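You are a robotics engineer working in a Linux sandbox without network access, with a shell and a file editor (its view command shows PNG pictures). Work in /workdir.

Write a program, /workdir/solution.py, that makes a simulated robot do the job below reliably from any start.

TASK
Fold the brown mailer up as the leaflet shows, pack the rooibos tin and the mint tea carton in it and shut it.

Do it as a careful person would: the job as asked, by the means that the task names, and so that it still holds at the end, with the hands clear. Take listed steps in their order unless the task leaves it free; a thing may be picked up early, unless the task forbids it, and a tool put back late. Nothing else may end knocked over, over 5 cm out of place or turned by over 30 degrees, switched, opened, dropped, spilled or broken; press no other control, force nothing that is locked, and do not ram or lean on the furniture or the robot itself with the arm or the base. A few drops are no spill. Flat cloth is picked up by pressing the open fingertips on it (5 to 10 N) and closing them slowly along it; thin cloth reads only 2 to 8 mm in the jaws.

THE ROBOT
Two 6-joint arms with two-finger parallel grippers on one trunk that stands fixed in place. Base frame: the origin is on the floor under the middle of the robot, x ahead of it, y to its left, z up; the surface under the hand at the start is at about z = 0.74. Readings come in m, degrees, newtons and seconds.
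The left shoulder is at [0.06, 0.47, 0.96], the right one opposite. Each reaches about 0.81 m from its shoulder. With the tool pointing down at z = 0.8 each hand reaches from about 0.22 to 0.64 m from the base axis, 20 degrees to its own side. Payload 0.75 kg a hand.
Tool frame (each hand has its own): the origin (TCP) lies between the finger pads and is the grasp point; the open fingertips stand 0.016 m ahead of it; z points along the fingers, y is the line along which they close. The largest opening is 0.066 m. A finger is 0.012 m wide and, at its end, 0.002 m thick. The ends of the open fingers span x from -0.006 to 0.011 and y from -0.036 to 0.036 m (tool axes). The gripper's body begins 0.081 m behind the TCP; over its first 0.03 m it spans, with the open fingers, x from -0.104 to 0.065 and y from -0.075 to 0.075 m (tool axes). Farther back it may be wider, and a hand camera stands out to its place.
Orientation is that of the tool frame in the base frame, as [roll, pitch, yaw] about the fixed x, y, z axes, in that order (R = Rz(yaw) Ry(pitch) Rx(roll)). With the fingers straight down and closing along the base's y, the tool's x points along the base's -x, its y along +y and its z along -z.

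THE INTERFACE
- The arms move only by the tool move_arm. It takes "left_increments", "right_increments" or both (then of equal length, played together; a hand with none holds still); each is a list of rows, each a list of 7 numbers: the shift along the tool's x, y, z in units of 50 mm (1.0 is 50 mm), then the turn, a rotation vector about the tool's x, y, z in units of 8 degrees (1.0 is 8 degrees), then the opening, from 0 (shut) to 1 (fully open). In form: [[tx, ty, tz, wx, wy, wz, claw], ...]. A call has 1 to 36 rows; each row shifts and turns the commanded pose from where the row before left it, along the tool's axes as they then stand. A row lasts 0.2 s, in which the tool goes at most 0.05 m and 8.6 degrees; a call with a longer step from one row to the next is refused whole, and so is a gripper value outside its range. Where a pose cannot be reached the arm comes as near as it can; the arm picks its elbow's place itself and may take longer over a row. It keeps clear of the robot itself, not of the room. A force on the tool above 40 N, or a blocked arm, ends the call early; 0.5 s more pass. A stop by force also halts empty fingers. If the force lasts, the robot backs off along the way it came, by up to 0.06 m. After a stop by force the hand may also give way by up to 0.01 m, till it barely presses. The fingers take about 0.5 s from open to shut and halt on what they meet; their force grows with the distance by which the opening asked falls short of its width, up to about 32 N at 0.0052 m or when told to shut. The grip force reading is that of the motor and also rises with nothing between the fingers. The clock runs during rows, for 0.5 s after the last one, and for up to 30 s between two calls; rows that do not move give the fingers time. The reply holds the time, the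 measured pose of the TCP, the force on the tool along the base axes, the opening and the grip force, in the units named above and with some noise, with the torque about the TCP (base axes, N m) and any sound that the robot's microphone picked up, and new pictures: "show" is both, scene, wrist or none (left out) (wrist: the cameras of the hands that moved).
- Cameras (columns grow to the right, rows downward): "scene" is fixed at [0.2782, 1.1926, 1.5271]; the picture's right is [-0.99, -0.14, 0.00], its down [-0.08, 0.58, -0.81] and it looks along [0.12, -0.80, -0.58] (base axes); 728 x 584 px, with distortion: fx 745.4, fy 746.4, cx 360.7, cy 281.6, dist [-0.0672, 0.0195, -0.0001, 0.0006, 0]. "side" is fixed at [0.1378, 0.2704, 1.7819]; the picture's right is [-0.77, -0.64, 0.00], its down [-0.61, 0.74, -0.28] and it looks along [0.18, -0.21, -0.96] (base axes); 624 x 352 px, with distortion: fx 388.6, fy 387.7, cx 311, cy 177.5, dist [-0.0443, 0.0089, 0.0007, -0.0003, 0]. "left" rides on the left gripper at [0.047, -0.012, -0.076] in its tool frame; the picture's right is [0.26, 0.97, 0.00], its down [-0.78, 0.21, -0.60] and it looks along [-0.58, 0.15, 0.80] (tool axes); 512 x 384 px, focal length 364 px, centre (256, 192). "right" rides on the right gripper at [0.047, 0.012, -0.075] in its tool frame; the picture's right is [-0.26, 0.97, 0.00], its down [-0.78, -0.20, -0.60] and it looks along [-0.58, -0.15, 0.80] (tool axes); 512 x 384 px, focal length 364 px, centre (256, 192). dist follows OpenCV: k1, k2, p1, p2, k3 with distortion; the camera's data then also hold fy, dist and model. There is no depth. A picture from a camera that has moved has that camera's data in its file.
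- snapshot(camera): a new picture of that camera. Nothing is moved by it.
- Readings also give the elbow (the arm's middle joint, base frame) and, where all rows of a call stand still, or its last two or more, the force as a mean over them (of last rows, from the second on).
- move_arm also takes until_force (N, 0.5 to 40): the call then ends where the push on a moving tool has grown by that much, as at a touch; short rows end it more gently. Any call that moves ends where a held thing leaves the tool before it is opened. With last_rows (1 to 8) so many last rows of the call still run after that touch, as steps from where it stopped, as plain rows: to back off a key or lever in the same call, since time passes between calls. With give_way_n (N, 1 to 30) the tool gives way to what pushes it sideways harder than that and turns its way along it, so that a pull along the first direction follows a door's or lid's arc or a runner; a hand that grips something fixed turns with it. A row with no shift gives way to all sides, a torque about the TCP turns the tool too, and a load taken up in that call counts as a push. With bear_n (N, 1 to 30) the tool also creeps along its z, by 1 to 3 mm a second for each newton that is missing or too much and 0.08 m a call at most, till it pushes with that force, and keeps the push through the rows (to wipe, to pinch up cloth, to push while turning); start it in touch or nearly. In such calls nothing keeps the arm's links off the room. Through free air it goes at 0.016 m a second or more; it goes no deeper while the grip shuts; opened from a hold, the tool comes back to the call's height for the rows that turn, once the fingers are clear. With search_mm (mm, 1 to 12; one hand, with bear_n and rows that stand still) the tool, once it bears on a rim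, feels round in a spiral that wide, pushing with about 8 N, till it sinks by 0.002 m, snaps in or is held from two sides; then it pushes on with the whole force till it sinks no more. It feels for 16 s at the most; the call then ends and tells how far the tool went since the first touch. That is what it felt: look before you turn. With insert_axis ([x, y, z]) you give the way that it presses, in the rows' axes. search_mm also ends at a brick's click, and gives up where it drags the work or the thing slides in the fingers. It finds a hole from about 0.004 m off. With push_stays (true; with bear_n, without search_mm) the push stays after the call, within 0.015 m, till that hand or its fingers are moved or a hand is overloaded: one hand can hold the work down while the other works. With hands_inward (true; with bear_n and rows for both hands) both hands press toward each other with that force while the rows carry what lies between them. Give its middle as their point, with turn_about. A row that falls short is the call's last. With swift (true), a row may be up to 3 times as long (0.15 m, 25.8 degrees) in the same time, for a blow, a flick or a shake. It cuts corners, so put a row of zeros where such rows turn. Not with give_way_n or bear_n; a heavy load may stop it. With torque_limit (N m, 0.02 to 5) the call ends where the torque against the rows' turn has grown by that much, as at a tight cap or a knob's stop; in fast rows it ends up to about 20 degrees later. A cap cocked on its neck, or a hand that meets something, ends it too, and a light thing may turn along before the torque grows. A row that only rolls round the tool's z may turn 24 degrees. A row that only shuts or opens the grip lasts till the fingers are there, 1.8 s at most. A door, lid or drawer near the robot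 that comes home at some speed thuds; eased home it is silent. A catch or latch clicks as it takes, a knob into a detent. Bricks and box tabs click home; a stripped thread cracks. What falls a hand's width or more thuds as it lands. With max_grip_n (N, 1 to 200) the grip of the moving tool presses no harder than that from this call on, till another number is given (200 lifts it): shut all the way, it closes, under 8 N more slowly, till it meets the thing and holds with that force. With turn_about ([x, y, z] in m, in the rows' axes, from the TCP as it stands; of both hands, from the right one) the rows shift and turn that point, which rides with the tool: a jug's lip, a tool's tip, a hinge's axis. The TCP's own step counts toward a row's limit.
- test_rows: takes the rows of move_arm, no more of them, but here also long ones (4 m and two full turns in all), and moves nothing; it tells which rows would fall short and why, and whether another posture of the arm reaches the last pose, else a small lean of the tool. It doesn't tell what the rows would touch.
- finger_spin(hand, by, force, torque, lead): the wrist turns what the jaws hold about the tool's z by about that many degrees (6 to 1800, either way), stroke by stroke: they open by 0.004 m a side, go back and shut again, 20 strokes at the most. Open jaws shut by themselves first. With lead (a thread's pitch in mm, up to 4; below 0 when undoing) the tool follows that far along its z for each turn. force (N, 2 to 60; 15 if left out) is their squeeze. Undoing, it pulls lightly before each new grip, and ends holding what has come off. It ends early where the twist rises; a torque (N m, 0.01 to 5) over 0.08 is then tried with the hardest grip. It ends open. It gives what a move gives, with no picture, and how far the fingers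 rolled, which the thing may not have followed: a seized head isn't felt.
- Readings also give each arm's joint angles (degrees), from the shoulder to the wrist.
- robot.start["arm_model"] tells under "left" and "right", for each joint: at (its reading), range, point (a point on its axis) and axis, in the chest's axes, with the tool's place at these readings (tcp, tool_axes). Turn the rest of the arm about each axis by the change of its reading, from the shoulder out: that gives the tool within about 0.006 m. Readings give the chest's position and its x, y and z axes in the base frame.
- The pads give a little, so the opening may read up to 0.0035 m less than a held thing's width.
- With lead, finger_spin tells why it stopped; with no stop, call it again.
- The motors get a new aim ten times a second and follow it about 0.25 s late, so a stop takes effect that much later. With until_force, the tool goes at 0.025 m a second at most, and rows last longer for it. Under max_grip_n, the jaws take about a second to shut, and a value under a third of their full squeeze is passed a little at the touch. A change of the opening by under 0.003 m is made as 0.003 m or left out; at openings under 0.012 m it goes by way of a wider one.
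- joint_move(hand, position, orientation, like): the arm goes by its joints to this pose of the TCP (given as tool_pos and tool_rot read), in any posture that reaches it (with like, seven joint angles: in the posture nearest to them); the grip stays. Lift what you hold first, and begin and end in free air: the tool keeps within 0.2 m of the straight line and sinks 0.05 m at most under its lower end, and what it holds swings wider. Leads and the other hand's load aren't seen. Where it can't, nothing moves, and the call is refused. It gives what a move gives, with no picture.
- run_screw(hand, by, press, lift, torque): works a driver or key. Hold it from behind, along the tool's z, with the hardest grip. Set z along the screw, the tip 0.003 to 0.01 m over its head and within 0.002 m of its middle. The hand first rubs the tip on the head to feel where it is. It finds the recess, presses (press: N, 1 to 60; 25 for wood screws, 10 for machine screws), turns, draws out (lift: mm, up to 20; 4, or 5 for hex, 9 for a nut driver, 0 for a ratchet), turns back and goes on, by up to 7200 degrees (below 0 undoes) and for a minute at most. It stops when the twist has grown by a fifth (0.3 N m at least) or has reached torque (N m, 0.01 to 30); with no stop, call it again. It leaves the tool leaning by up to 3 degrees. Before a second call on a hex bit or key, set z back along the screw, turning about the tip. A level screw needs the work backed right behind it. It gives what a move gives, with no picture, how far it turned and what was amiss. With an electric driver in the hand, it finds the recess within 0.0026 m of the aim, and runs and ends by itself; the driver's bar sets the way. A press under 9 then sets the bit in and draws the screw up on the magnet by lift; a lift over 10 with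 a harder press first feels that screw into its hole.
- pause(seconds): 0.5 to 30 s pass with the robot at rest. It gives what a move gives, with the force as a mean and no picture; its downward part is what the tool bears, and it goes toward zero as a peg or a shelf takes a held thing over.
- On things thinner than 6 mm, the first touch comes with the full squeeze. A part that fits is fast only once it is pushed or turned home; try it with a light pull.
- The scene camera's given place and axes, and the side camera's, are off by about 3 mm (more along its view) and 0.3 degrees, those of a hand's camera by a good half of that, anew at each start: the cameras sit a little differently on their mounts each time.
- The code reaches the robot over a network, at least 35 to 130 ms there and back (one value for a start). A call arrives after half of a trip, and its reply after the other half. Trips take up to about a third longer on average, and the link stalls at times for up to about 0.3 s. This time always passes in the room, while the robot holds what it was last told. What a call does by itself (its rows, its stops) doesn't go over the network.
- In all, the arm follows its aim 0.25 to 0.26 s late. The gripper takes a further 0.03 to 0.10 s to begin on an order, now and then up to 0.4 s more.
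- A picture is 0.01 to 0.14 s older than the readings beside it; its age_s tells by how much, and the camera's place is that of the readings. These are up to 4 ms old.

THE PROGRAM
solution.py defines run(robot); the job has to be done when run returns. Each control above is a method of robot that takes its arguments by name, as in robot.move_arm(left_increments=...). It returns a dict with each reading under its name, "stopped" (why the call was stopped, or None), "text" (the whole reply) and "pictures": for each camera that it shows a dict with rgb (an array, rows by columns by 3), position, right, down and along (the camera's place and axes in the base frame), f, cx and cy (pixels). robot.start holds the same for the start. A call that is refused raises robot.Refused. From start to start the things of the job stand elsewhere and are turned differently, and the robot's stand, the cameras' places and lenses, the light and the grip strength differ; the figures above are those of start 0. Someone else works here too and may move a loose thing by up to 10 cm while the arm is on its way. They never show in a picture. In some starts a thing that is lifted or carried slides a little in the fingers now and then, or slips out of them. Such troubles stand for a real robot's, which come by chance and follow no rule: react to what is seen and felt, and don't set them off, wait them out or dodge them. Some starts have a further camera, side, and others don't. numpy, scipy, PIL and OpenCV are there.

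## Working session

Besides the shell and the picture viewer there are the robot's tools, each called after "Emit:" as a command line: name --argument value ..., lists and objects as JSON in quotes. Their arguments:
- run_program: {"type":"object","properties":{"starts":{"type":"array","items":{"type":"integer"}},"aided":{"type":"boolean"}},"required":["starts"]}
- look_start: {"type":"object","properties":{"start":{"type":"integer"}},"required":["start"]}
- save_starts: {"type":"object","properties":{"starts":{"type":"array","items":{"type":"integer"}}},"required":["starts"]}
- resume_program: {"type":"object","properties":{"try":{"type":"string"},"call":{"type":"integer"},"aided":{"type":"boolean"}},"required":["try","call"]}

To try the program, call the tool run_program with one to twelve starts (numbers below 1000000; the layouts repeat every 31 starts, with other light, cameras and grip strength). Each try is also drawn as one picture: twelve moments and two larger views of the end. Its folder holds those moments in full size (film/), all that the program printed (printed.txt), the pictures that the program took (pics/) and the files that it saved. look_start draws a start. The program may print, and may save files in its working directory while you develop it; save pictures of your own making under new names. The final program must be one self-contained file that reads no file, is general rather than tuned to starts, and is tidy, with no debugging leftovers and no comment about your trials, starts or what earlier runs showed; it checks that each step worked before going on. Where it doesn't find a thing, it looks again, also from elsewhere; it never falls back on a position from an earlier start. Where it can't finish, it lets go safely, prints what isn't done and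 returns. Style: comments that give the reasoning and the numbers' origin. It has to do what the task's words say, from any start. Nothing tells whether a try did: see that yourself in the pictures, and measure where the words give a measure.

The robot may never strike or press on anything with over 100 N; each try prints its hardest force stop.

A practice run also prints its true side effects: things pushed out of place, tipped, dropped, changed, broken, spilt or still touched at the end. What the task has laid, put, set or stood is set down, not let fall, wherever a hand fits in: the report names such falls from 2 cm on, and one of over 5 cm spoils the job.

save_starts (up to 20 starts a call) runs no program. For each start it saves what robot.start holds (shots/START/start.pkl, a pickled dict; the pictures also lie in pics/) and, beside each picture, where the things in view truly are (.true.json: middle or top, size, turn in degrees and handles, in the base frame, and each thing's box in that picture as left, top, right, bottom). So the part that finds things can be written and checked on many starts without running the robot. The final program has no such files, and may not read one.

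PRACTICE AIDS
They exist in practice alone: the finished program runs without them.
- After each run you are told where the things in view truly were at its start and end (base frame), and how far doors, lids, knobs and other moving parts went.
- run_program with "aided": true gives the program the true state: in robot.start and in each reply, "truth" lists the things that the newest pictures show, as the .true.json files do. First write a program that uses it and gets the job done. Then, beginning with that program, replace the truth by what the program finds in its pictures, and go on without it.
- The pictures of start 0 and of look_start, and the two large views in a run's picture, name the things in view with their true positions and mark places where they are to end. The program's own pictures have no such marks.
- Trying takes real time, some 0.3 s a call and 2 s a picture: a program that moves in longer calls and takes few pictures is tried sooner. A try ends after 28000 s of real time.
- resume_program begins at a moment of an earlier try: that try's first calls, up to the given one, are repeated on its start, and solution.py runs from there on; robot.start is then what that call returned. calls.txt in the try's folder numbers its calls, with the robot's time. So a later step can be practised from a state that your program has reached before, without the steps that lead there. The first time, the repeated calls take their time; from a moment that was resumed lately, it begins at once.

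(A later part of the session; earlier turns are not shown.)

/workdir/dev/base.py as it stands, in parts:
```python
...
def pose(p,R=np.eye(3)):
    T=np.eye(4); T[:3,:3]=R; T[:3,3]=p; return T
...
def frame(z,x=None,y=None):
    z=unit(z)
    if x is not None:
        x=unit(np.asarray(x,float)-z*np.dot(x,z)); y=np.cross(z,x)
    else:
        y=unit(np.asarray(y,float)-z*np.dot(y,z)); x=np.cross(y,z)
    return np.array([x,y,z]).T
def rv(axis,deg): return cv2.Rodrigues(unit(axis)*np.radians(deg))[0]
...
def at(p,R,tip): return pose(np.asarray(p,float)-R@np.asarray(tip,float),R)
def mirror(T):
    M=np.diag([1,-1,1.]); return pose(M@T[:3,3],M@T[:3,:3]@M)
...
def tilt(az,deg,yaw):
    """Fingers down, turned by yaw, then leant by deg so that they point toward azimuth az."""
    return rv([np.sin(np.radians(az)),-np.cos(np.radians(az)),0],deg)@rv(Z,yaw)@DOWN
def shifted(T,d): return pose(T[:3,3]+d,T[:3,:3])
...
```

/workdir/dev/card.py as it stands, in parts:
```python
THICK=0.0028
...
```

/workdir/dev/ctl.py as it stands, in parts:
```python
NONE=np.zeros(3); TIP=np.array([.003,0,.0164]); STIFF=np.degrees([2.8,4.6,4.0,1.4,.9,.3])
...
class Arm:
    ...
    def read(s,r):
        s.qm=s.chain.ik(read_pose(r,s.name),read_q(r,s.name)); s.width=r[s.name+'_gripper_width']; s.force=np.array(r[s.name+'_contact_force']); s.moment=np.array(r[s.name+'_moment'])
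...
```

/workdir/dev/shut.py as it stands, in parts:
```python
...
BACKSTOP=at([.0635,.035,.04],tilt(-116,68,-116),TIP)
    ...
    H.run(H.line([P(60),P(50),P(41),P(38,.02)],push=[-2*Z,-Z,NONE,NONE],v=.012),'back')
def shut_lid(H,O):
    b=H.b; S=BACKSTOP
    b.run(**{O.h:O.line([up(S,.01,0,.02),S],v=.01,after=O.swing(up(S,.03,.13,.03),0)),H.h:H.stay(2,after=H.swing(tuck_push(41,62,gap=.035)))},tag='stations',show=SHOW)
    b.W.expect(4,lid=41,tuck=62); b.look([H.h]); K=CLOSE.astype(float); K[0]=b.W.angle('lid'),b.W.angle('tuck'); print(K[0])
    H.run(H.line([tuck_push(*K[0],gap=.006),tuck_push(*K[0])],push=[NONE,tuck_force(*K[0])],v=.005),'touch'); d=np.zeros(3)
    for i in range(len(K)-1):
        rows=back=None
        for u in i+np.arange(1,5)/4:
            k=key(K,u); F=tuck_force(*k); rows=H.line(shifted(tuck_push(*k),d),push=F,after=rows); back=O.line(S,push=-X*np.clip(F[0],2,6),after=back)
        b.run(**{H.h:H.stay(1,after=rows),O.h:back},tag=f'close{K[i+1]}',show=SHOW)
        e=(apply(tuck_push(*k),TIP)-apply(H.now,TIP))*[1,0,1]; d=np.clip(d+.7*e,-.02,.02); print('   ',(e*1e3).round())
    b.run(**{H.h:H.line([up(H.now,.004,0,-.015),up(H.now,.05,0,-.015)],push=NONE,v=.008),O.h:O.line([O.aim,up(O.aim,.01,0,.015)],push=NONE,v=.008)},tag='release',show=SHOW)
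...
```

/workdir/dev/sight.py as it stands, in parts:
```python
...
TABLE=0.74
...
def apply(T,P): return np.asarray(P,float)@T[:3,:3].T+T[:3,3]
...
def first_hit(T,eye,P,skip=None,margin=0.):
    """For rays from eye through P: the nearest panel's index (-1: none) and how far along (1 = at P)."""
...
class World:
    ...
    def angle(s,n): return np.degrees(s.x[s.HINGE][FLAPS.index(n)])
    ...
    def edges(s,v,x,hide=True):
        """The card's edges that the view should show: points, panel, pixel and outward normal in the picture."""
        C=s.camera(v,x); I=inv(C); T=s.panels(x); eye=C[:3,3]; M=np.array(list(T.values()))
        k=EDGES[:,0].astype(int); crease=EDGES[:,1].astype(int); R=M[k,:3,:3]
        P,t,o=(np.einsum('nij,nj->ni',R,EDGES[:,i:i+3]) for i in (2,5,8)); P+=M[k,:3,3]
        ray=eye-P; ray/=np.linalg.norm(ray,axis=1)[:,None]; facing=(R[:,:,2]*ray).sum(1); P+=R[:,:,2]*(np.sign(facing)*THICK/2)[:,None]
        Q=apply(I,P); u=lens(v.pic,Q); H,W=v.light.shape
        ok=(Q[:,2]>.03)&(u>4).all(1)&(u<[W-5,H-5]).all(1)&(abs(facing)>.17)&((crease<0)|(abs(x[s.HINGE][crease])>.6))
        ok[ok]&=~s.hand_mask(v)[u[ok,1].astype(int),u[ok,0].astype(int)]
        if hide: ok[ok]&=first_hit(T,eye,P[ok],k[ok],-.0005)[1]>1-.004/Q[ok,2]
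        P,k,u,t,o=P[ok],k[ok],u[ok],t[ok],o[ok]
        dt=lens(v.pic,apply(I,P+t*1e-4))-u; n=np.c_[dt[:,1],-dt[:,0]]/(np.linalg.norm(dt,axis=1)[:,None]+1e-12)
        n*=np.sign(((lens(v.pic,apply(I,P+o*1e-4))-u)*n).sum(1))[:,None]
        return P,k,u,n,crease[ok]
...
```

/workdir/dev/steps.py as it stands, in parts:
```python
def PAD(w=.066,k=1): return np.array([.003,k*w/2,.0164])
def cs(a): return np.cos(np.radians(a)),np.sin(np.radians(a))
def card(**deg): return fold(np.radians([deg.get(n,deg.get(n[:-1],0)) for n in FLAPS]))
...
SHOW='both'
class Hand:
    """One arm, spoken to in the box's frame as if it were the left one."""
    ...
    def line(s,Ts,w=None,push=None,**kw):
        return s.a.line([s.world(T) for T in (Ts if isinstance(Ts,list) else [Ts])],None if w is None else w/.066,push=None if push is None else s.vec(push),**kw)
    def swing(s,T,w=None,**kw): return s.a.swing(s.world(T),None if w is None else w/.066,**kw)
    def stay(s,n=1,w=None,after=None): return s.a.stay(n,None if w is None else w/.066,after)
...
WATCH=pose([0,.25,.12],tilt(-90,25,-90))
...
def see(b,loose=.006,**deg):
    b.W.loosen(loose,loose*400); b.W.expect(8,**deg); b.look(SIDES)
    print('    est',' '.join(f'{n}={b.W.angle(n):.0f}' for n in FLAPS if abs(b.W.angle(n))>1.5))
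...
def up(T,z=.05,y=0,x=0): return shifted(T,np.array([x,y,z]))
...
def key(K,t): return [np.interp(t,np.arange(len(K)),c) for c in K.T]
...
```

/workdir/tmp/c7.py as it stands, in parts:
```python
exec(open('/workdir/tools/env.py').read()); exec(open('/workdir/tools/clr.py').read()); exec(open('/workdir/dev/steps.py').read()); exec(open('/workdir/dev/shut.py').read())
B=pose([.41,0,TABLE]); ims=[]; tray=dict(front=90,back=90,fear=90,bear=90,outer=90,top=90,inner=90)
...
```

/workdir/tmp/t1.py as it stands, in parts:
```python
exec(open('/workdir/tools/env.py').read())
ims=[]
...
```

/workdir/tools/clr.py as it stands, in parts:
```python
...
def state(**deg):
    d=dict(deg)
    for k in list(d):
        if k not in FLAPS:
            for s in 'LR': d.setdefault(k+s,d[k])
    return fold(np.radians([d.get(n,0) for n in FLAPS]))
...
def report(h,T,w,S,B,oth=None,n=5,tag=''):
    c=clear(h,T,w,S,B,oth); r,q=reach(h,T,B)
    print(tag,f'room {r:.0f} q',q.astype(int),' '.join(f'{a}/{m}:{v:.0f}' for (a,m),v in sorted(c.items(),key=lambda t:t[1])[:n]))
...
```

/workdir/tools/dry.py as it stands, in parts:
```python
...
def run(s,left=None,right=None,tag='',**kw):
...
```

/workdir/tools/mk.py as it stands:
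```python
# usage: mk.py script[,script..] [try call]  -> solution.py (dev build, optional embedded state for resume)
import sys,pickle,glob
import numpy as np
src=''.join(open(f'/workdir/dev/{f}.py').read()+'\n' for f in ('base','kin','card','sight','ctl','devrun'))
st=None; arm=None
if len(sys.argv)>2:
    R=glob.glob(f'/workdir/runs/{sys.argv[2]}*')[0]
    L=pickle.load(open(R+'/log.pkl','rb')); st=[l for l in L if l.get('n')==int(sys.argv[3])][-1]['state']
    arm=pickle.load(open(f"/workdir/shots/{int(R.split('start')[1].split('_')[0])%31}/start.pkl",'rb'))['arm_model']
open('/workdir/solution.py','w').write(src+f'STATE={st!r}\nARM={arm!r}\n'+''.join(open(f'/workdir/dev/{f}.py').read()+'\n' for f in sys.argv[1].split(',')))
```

View /workdir/tmp/v.png

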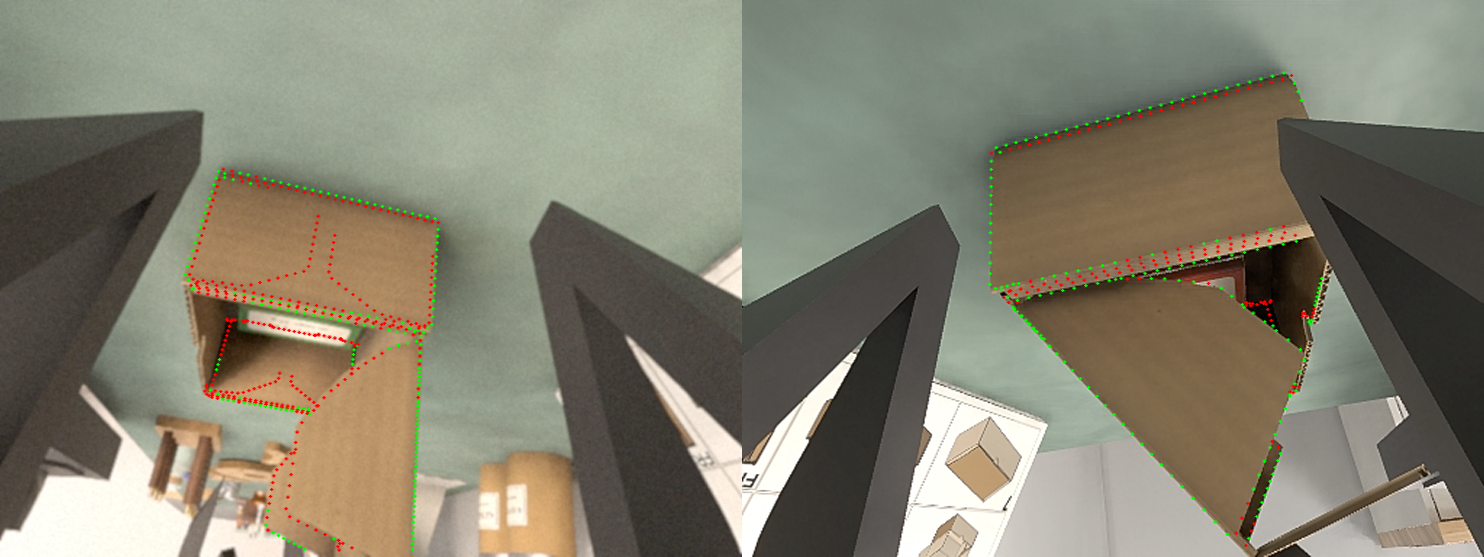

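```bash
cd /workdir; python3 - <<'E'
s=open('dev/sight.py').read()
s=s.replace("ok[ok]&=first_hit(T,eye,P[ok],k[ok],-.0005)[1]>1-.004/Q[ok,2]","ok[ok]&=first_hit(T,eye,P[ok],k[ok],.0005)[1]>1-.0015/Q[ok,2]")
open('dev/sight.py','w').write(s)
s=open('dev/shut.py').read()
a=s.index('def shut_lid')
s=s[:a]+'''BACKSTOP=at([.064,0,.036],rv(X,-25)@tilt(0,-15,0),TIP)
CLOSE=np.array([(42,62),(43,80),(45,96),(49,108),(54,113),(61,113),(68,111)])
def corner_grip(a,t,s=.03,u=.02):
    M=card(back=90,lid=a,tuck=t); p,q=apply(M['tuck'],[.2292+s,0,-THICK/2]),apply(M['lid'],[.2292-u,0,-THICK/2])
    N=max(.17*(t-60)/55/s,0); F=N*M['tuck'][:3,2]+(np.clip(.24*(a-35)/35,0,.26)-N*(s+.1097*cs(t)[0]))/(.1097-u)*M['lid'][:3,2]
    return at((p+q)/2,frame(np.cross(Y,q-p),x=Y),TIP),np.linalg.norm(p-q),F
def lid_press(a,pitch,u=.02): return at(apply(card(back=90,lid=a)['lid'],[.2292-u,0,-THICK/2]),tilt(0,pitch,-90),PAD(.05,1))
def shut_lid(H,O):
    b=H.b; S=BACKSTOP; T,w,F=corner_grip(*CLOSE[0])
    b.run(**{O.h:O.stay(2),H.h:H.stay(2,after=H.swing(up(T,.04),w))},tag='turn',show=SHOW); see(b,.005,lid=42,tuck=61)
    K=CLOSE.astype(float); K[0]=b.W.angle('lid'),b.W.angle('tuck'); T,w,F=corner_grip(*K[0])
    b.run(**{O.h:O.line([up(S,.01,0,.015),S],v=.01,after=O.swing(up(S,.05,.1,.035),.066)),H.h:H.line([up(T,.012),T],w,v=.008)},tag='stations',show=SHOW); d=np.zeros(3)
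    for i in range(len(K)-1):
        rows=back=None
        for u in i+np.arange(1,5)/4:
            T,w,F=corner_grip(*key(K,u)); rows=H.line(shifted(T,d),w,push=.7*F,after=rows); back=O.line(S,push=-X*np.clip(.7*F[0],1,4),after=back)
        b.run(**{H.h:H.stay(1,after=rows),O.h:back},tag=f'close{K[i+1]}',show=SHOW)
        e=(apply(T,TIP)-apply(H.now,TIP))*[1,0,1]; d=np.clip(d+.7*e,-.02,.02); print('   ',(e*1e3).round())
    b.run(**{H.h:H.line([lid_press(71,35),lid_press(74,20)],.05,push=-3*Z,v=.006),O.h:O.line(S,push=NONE)},tag='release',show=SHOW)
    H.run(H.line([lid_press(k,p) for k,p in ((78,15),(82,10),(86,8),(90,8))],push=[-Z*f for f in (4,5,6,7)],v=.006),'press')
    H.run(H.stay(15,after=H.line(lid_press(92,8),push=-Z*10)),'home')
    b.run(**{H.h:H.swing(WATCH,.066,after=H.line([H.aim,up(H.aim,.05)],push=NONE,v=.01)),O.h:O.swing(WATCH,after=O.line([up(S,.02,.01,.015),up(S,.07,.1,.02)]))},tag='off',show=SHOW)
'''
open('dev/shut.py','w').write(s)
E
cat > dev/e31.py <<'E'
def job(b):
    L,R=Hand(b,'left'),Hand(b,'right')
    shut_lid(L,R); see(b,lid=90,tuck=90)
E
python3 tools/mk.py steps,shut,e31 070 216 && python3 tools/dry.py 070 216 2>&1 | cut -c1-110 | grep -vE '^(close.* r |    \[)'
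cat > tmp/c8.py <<'E'
exec(open('/workdir/tools/env.py').read()); exec(open('/workdir/tools/clr.py').read()); exec(open('/workdir/dev/steps.py').read()); exec(open('/workdir/dev/shut.py').read())
B=pose([.39,0,TABLE]); tray=dict(front=90,back=90,fear=90,bear=90,outer=90,top=90,inner=90,wing=98); K=mirror(BACKSTOP)
report('right',K,.066,state(**tray,lid=42,tuck=62),B,tag='back')
for a,t in CLOSE[[0,3,6]]:
    T,w,F=corner_grip(a,t); report('left',T,w,state(**tray,lid=a,tuck=t),B,(K,.066),tag=f'{a} {w:.3f} {F.round(1)}')
for a,p,t in ((71,35,100),(90,8,90)): report('left',lid_press(a,p),.05,state(**tray,lid=a,tuck=t),B,(K,.066),tag=f'{a}')
E
python3 tmp/c8.py
```

```text
Traceback (most recent call last):
  File "/workdir/tools/dry.py", line 19, in <module>
    G['job'](Bot(R))
    ~~~~~~~~^^^^^^^^
  File "<string>", line 767, in job
  File "<string>", line 751, in shut_lid
  File "<string>", line 501, in swing
  File "<string>", line 370, in swing
Failed: left hand cannot reach [ 0.367 -0.002  0.932] [ 53.  60.  17.  10. 109. -36.]
back room 4 q [40 66 35 30 76 30] f+/back:1 f-/back:1 f+/lid:2 f-/lid:4 f-/wingR:8
42 0.045 [-0.2  0.  -0.4] room 12 q [ 54  58  28   8 100 -35] f-/tuck:0 f+/lid:0 f+/other:9 rail/other:16 f+/tuck:17
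49 0.033 [ 3.7  0.  -2.9] room 31 q [ 66  39  72 -29  61 -11] f-/tuck:0 f+/lid:0 f+/tuck:9 f-/lid:24 f+/other:30
68 0.032 [ 4.1  0.  -2.9] room 28 q [ 74  42  83 -59  57  20] f-/tuck:0 f+/lid:0 f+/tuck:8 f-/front:10 f-/lid:24
71 room 30 q [ 72  40  80 -42  55   5] f+/lid:0 f-/front:11 f+/tuck:13 f-/tuck:15 rail/stand:37
90 room 25 q [ 63  45  67  -8  64 -24] f+/lid:0 f+/tuck:19 f+/front:22 rail/other:24 f-/front:25
```

```bash
cd /workdir && ls dev tools && wc -l dev/*.py
```

```text
dev:
base.py
card.py
ctl.py
devrun.py
e1.py
e10.py
e11.py
e12.py
e13.py
e14.py
e15.py
e16.py
e17.py
e18.py
e19.py
e2.py
e20.py
e21.py
e22.py
e23.py
e24.py
e25.py
e26.py
e27.py
e28.py
e29.py
e3.py
e30.py
e31.py
e32.py
e4.py
e5.py
e6.py
e7.py
e8.py
e9.py
kin.py
mv.py
shut.py
sight.py
steps.py

tools:
clr.py
dry.py
env.py
geo.py
last.sh
mk.py
mont.py
o.sh
pics.py
plot.py
   37 dev/base.py
   22 dev/card.py
  130 dev/ctl.py
   15 dev/devrun.py
   18 dev/e1.py
   23 dev/e10.py
   12 dev/e11.py
   15 dev/e12.py
   16 dev/e13.py
   17 dev/e14.py
   13 dev/e15.py
   18 dev/e16.py
    7 dev/e17.py
   17 dev/e18.py
   21 dev/e19.py
   14 dev/e2.py
    8 dev/e20.py
    5 dev/e21.py
    9 dev/e22.py
   14 dev/e23.py
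    9 dev/e24.py
    6 dev/e25.py
   10 dev/e26.py
   11 dev/e27.py
   10 dev/e28.py
    2 dev/e29.py
   20 dev/e3.py
    8 dev/e30.py
    3 dev/e31.py
    5 dev/e32.py
   26 dev/e4.py
   21 dev/e5.py
   31 dev/e6.py
   15 dev/e7.py
   12 dev/e8.py
   25 dev/e9.py
   47 dev/kin.py
   17 dev/mv.py
   79 dev/shut.py
  224 dev/sight.py
  200 dev/steps.py
 1212 total
```

```bash
cd /workdir && cat dev/shut.py
```

```text
GRASP=at([0,0,.005],tilt(0,12,180),TIP)
def flat(x,y,yaw,z=TABLE): return pose([x,y,z],rv(Z,yaw))
def take(H,P,width):
    a=H.a; b=H.b; T=P@GRASP
    b.run(**{H.h:a.stay(1,after=a.line(up(T,.04),after=a.swing(up(T,.12),1)))},tag='above',show=SHOW)
    b.run(**{H.h:a.line(T,v=.012)},tag='down'); b.run(**{H.h:a.stay(7,0)},tag='grip',max_grip_n=15)
    b.run(**{H.h:a.line([up(T,.01),up(T,.095)])},tag='raise',show=SHOW)
def pack(H,width):
    T=up(GRASP,.003,.032,.002)
    H.run(H.stay(1,after=H.line([up(T,.092,.1,-.035),up(T,.092,0,-.012)],after=H.swing(up(T,.095,.23,-.04)))),'carry')
    H.run(H.line(T,push=-3*Z,v=.004,after=H.line([up(T,.06,0,-.003),up(T,.012)],v=.012)),'lower')
    H.run(H.stay(4,width+.007,after=H.line(H.aim,push=NONE)),'open',max_grip_n=200)
    H.run(H.line([up(T,.03),up(T,.09,0,-.012)]),'out')
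ON_GOODS=at([-.014,0,.021],tilt(0,12,180),TIP)
WAY_IN=[at([x,y,z],tilt(0,p,180),TIP) for x,y,z,p in ((-.03,.14,.1,28),(-.025,0,.085,28),(-.015,0,.045,19))]
def tuck_grip(t,a=0,out=0):
    M=card(back=90,lid=a,tuck=t)['tuck']; R=frame(-Y-.2*M[:3,0],x=M[:3,0])
    return at(apply(M,[.2292+.032,.058,0])-out*R[:,2],R,TIP)
def crease_tuck(H):
    a=H.b.W.angle('back')-90+H.b.W.angle('lid')
    H.run(H.line(tuck_grip(0,a),v=.015,after=H.swing(tuck_grip(0,a,.075),.05)),'straddle')
    H.run(H.stay(4,0),'grasp')
    for A in ((8,16,24,32,40),(48,56,64,72,80),(88,96,104,110)):
        H.run(H.line([tuck_grip(t,a) for t in A]),f't{A[-1]}')
    H.run(H.stay(10),'wait')
    H.run(H.stay(3,.03,after=H.line([tuck_grip(t,a) for t in (100,90,80,70,62)])),'back')
    H.run(H.line([tuck_grip(62,a,.125)]),'out')
WING=np.array([(75,-26),(43,-24),(44,0),(42,19),(33,31),(18,39),(2,41),(-16,38)])
def wing_pose(dy,n,w=50,a=0): return at(np.array([56.5-48*cs(90-a)[0]-n+w/2,87+dy,113])/1e3,tilt(-90,78,-90),TIP)
def fold_wing(H):
    a=H.b.W.angle('back')-90+H.b.W.angle('lid'); P=lambda dy,n,w=50:wing_pose(dy,n,w,a); dy,n=WING[-1]
    H.run(H.line(P(*WING[1]),v=.015,after=H.swing(up(P(*WING[0]),.01,.015),.05)),'behind')
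    H.run(H.line([P(*p) for p in WING[2:5]],v=.006),'sweep')
    H.run(H.line([P(*p) for p in WING[5:]],v=.006),'sweep')
    rows=None
    for t in np.linspace(1,0,8)[1:]: rows=H.line(P(dy,n*t,50*t),.05*t,after=rows)
    H.run(H.stay(15,after=rows),'pinch')
    H.run(H.line([P(10,36,60),up(P(75,36,60),.01)],v=.015,after=H.line(P(dy,36,60),.06,v=.002)),'out')
BACKSTOP=at([.0635,.035,.04],tilt(-116,68,-116),TIP)
def tuck_push(a,t,s=.022,gap=0,yaw=0):
    M=card(back=90,lid=a,tuck=t)['tuck']; R=tilt(0,np.interp(a+t,[95,165],[16,48]),yaw); n=-M[:3,2]
    return at(apply(M,[.2292+s,-.012,-THICK/2-gap])+n*.0048*abs(n@R[:,0]),R,TIP)
def tuck_force(a,t,s=.022):
    """The force at the fingertips that holds the lid at a and the tuck at t."""
    M=card(back=90,lid=a,tuck=t)['tuck']; c,sn=cs(t)
    N=max(.17*(t-60)/55/s,1); f=(np.clip(.24*(a-41)/29,0,.26)-N*(s+.1097*c))/(.1097*sn)
    return N*M[:3,2]+f*M[:3,0]
CLOSE=np.array([(41,62),(42,80),(44,96),(47,108),(52,115),(60,115),(67,113),(72,110),(76,107)])
def onto_goods(H,inside=False): H.run(H.line(WAY_IN[1:],after=None if inside else H.swing(WAY_IN[0],.066),w=.066),'come'); hold(H,ON_GOODS,16)
def off_goods(H): H.run(H.swing(WATCH,after=H.line([H.aim]+WAY_IN[::-1],push=NONE)),'leave')
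def lean_lid(H):
    b=H.b; a=b.W.angle('lid'); t=b.W.angle('tuck')
    P=lambda a,gap=0:at(apply(card(back=90,lid=a,tuck=t+4)['tuck'],[.2292+.006,0,-THICK/2-.002])+Z*gap,tilt(0,16,180),TIP)
    H.run(H.line(P(a,.014),after=H.swing(up(P(a,.025),.0,.16),.066)),'over')
    H.run(H.line([P(k) for k in np.linspace(a,40,8)],push=-3.5*Z,v=.008),'lean')
    H.run(H.stay(20,after=H.line([P(k) for k in np.linspace(40,71,7)],push=-3*Z,v=.008)),'lean')
    H.run(H.line([P(60),P(50),P(41),P(38,.02)],push=[-2*Z,-Z,NONE,NONE],v=.012),'back')
BACKSTOP=at([.064,0,.036],rv(X,-25)@tilt(0,-15,0),TIP)
CLOSE=np.array([(42,62),(43,80),(45,96),(49,108),(54,113),(61,113),(68,111)])
def corner_grip(a,t,s=.03,u=.02):
    M=card(back=90,lid=a,tuck=t); p,q=apply(M['tuck'],[.2292+s,0,-THICK/2]),apply(M['lid'],[.2292-u,0,-THICK/2])
    N=max(.17*(t-60)/55/s,0); F=N*M['tuck'][:3,2]+(np.clip(.24*(a-35)/35,0,.26)-N*(s+.1097*cs(t)[0]))/(.1097-u)*M['lid'][:3,2]
    return at((p+q)/2,frame(np.cross(Y,q-p),x=Y),TIP),np.linalg.norm(p-q),F
def lid_press(a,pitch,u=.02): return at(apply(card(back=90,lid=a)['lid'],[.2292-u,0,-THICK/2]),tilt(0,pitch,-90),PAD(.05,1))
def shut_lid(H,O):
    b=H.b; S=BACKSTOP; T,w,F=corner_grip(*CLOSE[0])
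    b.run(**{O.h:O.stay(2),H.h:H.stay(2,after=H.swing(up(T,.04),w))},tag='turn',show=SHOW); see(b,.005,lid=42,tuck=61)
    K=CLOSE.astype(float); K[0]=b.W.angle('lid'),b.W.angle('tuck'); T,w,F=corner_grip(*K[0])
    b.run(**{O.h:O.line([up(S,.01,0,.015),S],v=.01,after=O.swing(up(S,.05,.1,.035),.066)),H.h:H.line([up(T,.012),T],w,v=.008)},tag='stations',show=SHOW); d=np.zeros(3)
    for i in range(len(K)-1):
        rows=back=None
        for u in i+np.arange(1,5)/4:
            T,w,F=corner_grip(*key(K,u)); rows=H.line(shifted(T,d),w,push=.7*F,after=rows); back=O.line(S,push=-X*np.clip(.7*F[0],1,4),after=back)
        b.run(**{H.h:H.stay(1,after=rows),O.h:back},tag=f'close{K[i+1]}',show=SHOW)
        e=(apply(T,TIP)-apply(H.now,TIP))*[1,0,1]; d=np.clip(d+.7*e,-.02,.02); print('   ',(e*1e3).round())
    b.run(**{H.h:H.line([lid_press(71,35),lid_press(74,20)],.05,push=-3*Z,v=.006),O.h:O.line(S,push=NONE)},tag='release',show=SHOW)
    H.run(H.line([lid_press(k,p) for k,p in ((78,15),(82,10),(86,8),(90,8))],push=[-Z*f for f in (4,5,6,7)],v=.006),'press')
    H.run(H.stay(15,after=H.line(lid_press(92,8),push=-Z*10)),'home')
    b.run(**{H.h:H.swing(WATCH,.066,after=H.line([H.aim,up(H.aim,.05)],push=NONE,v=.01)),O.h:O.swing(WATCH,after=O.line([up(S,.02,.01,.015),up(S,.07,.1,.02)]))},tag='off',show=SHOW)
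```

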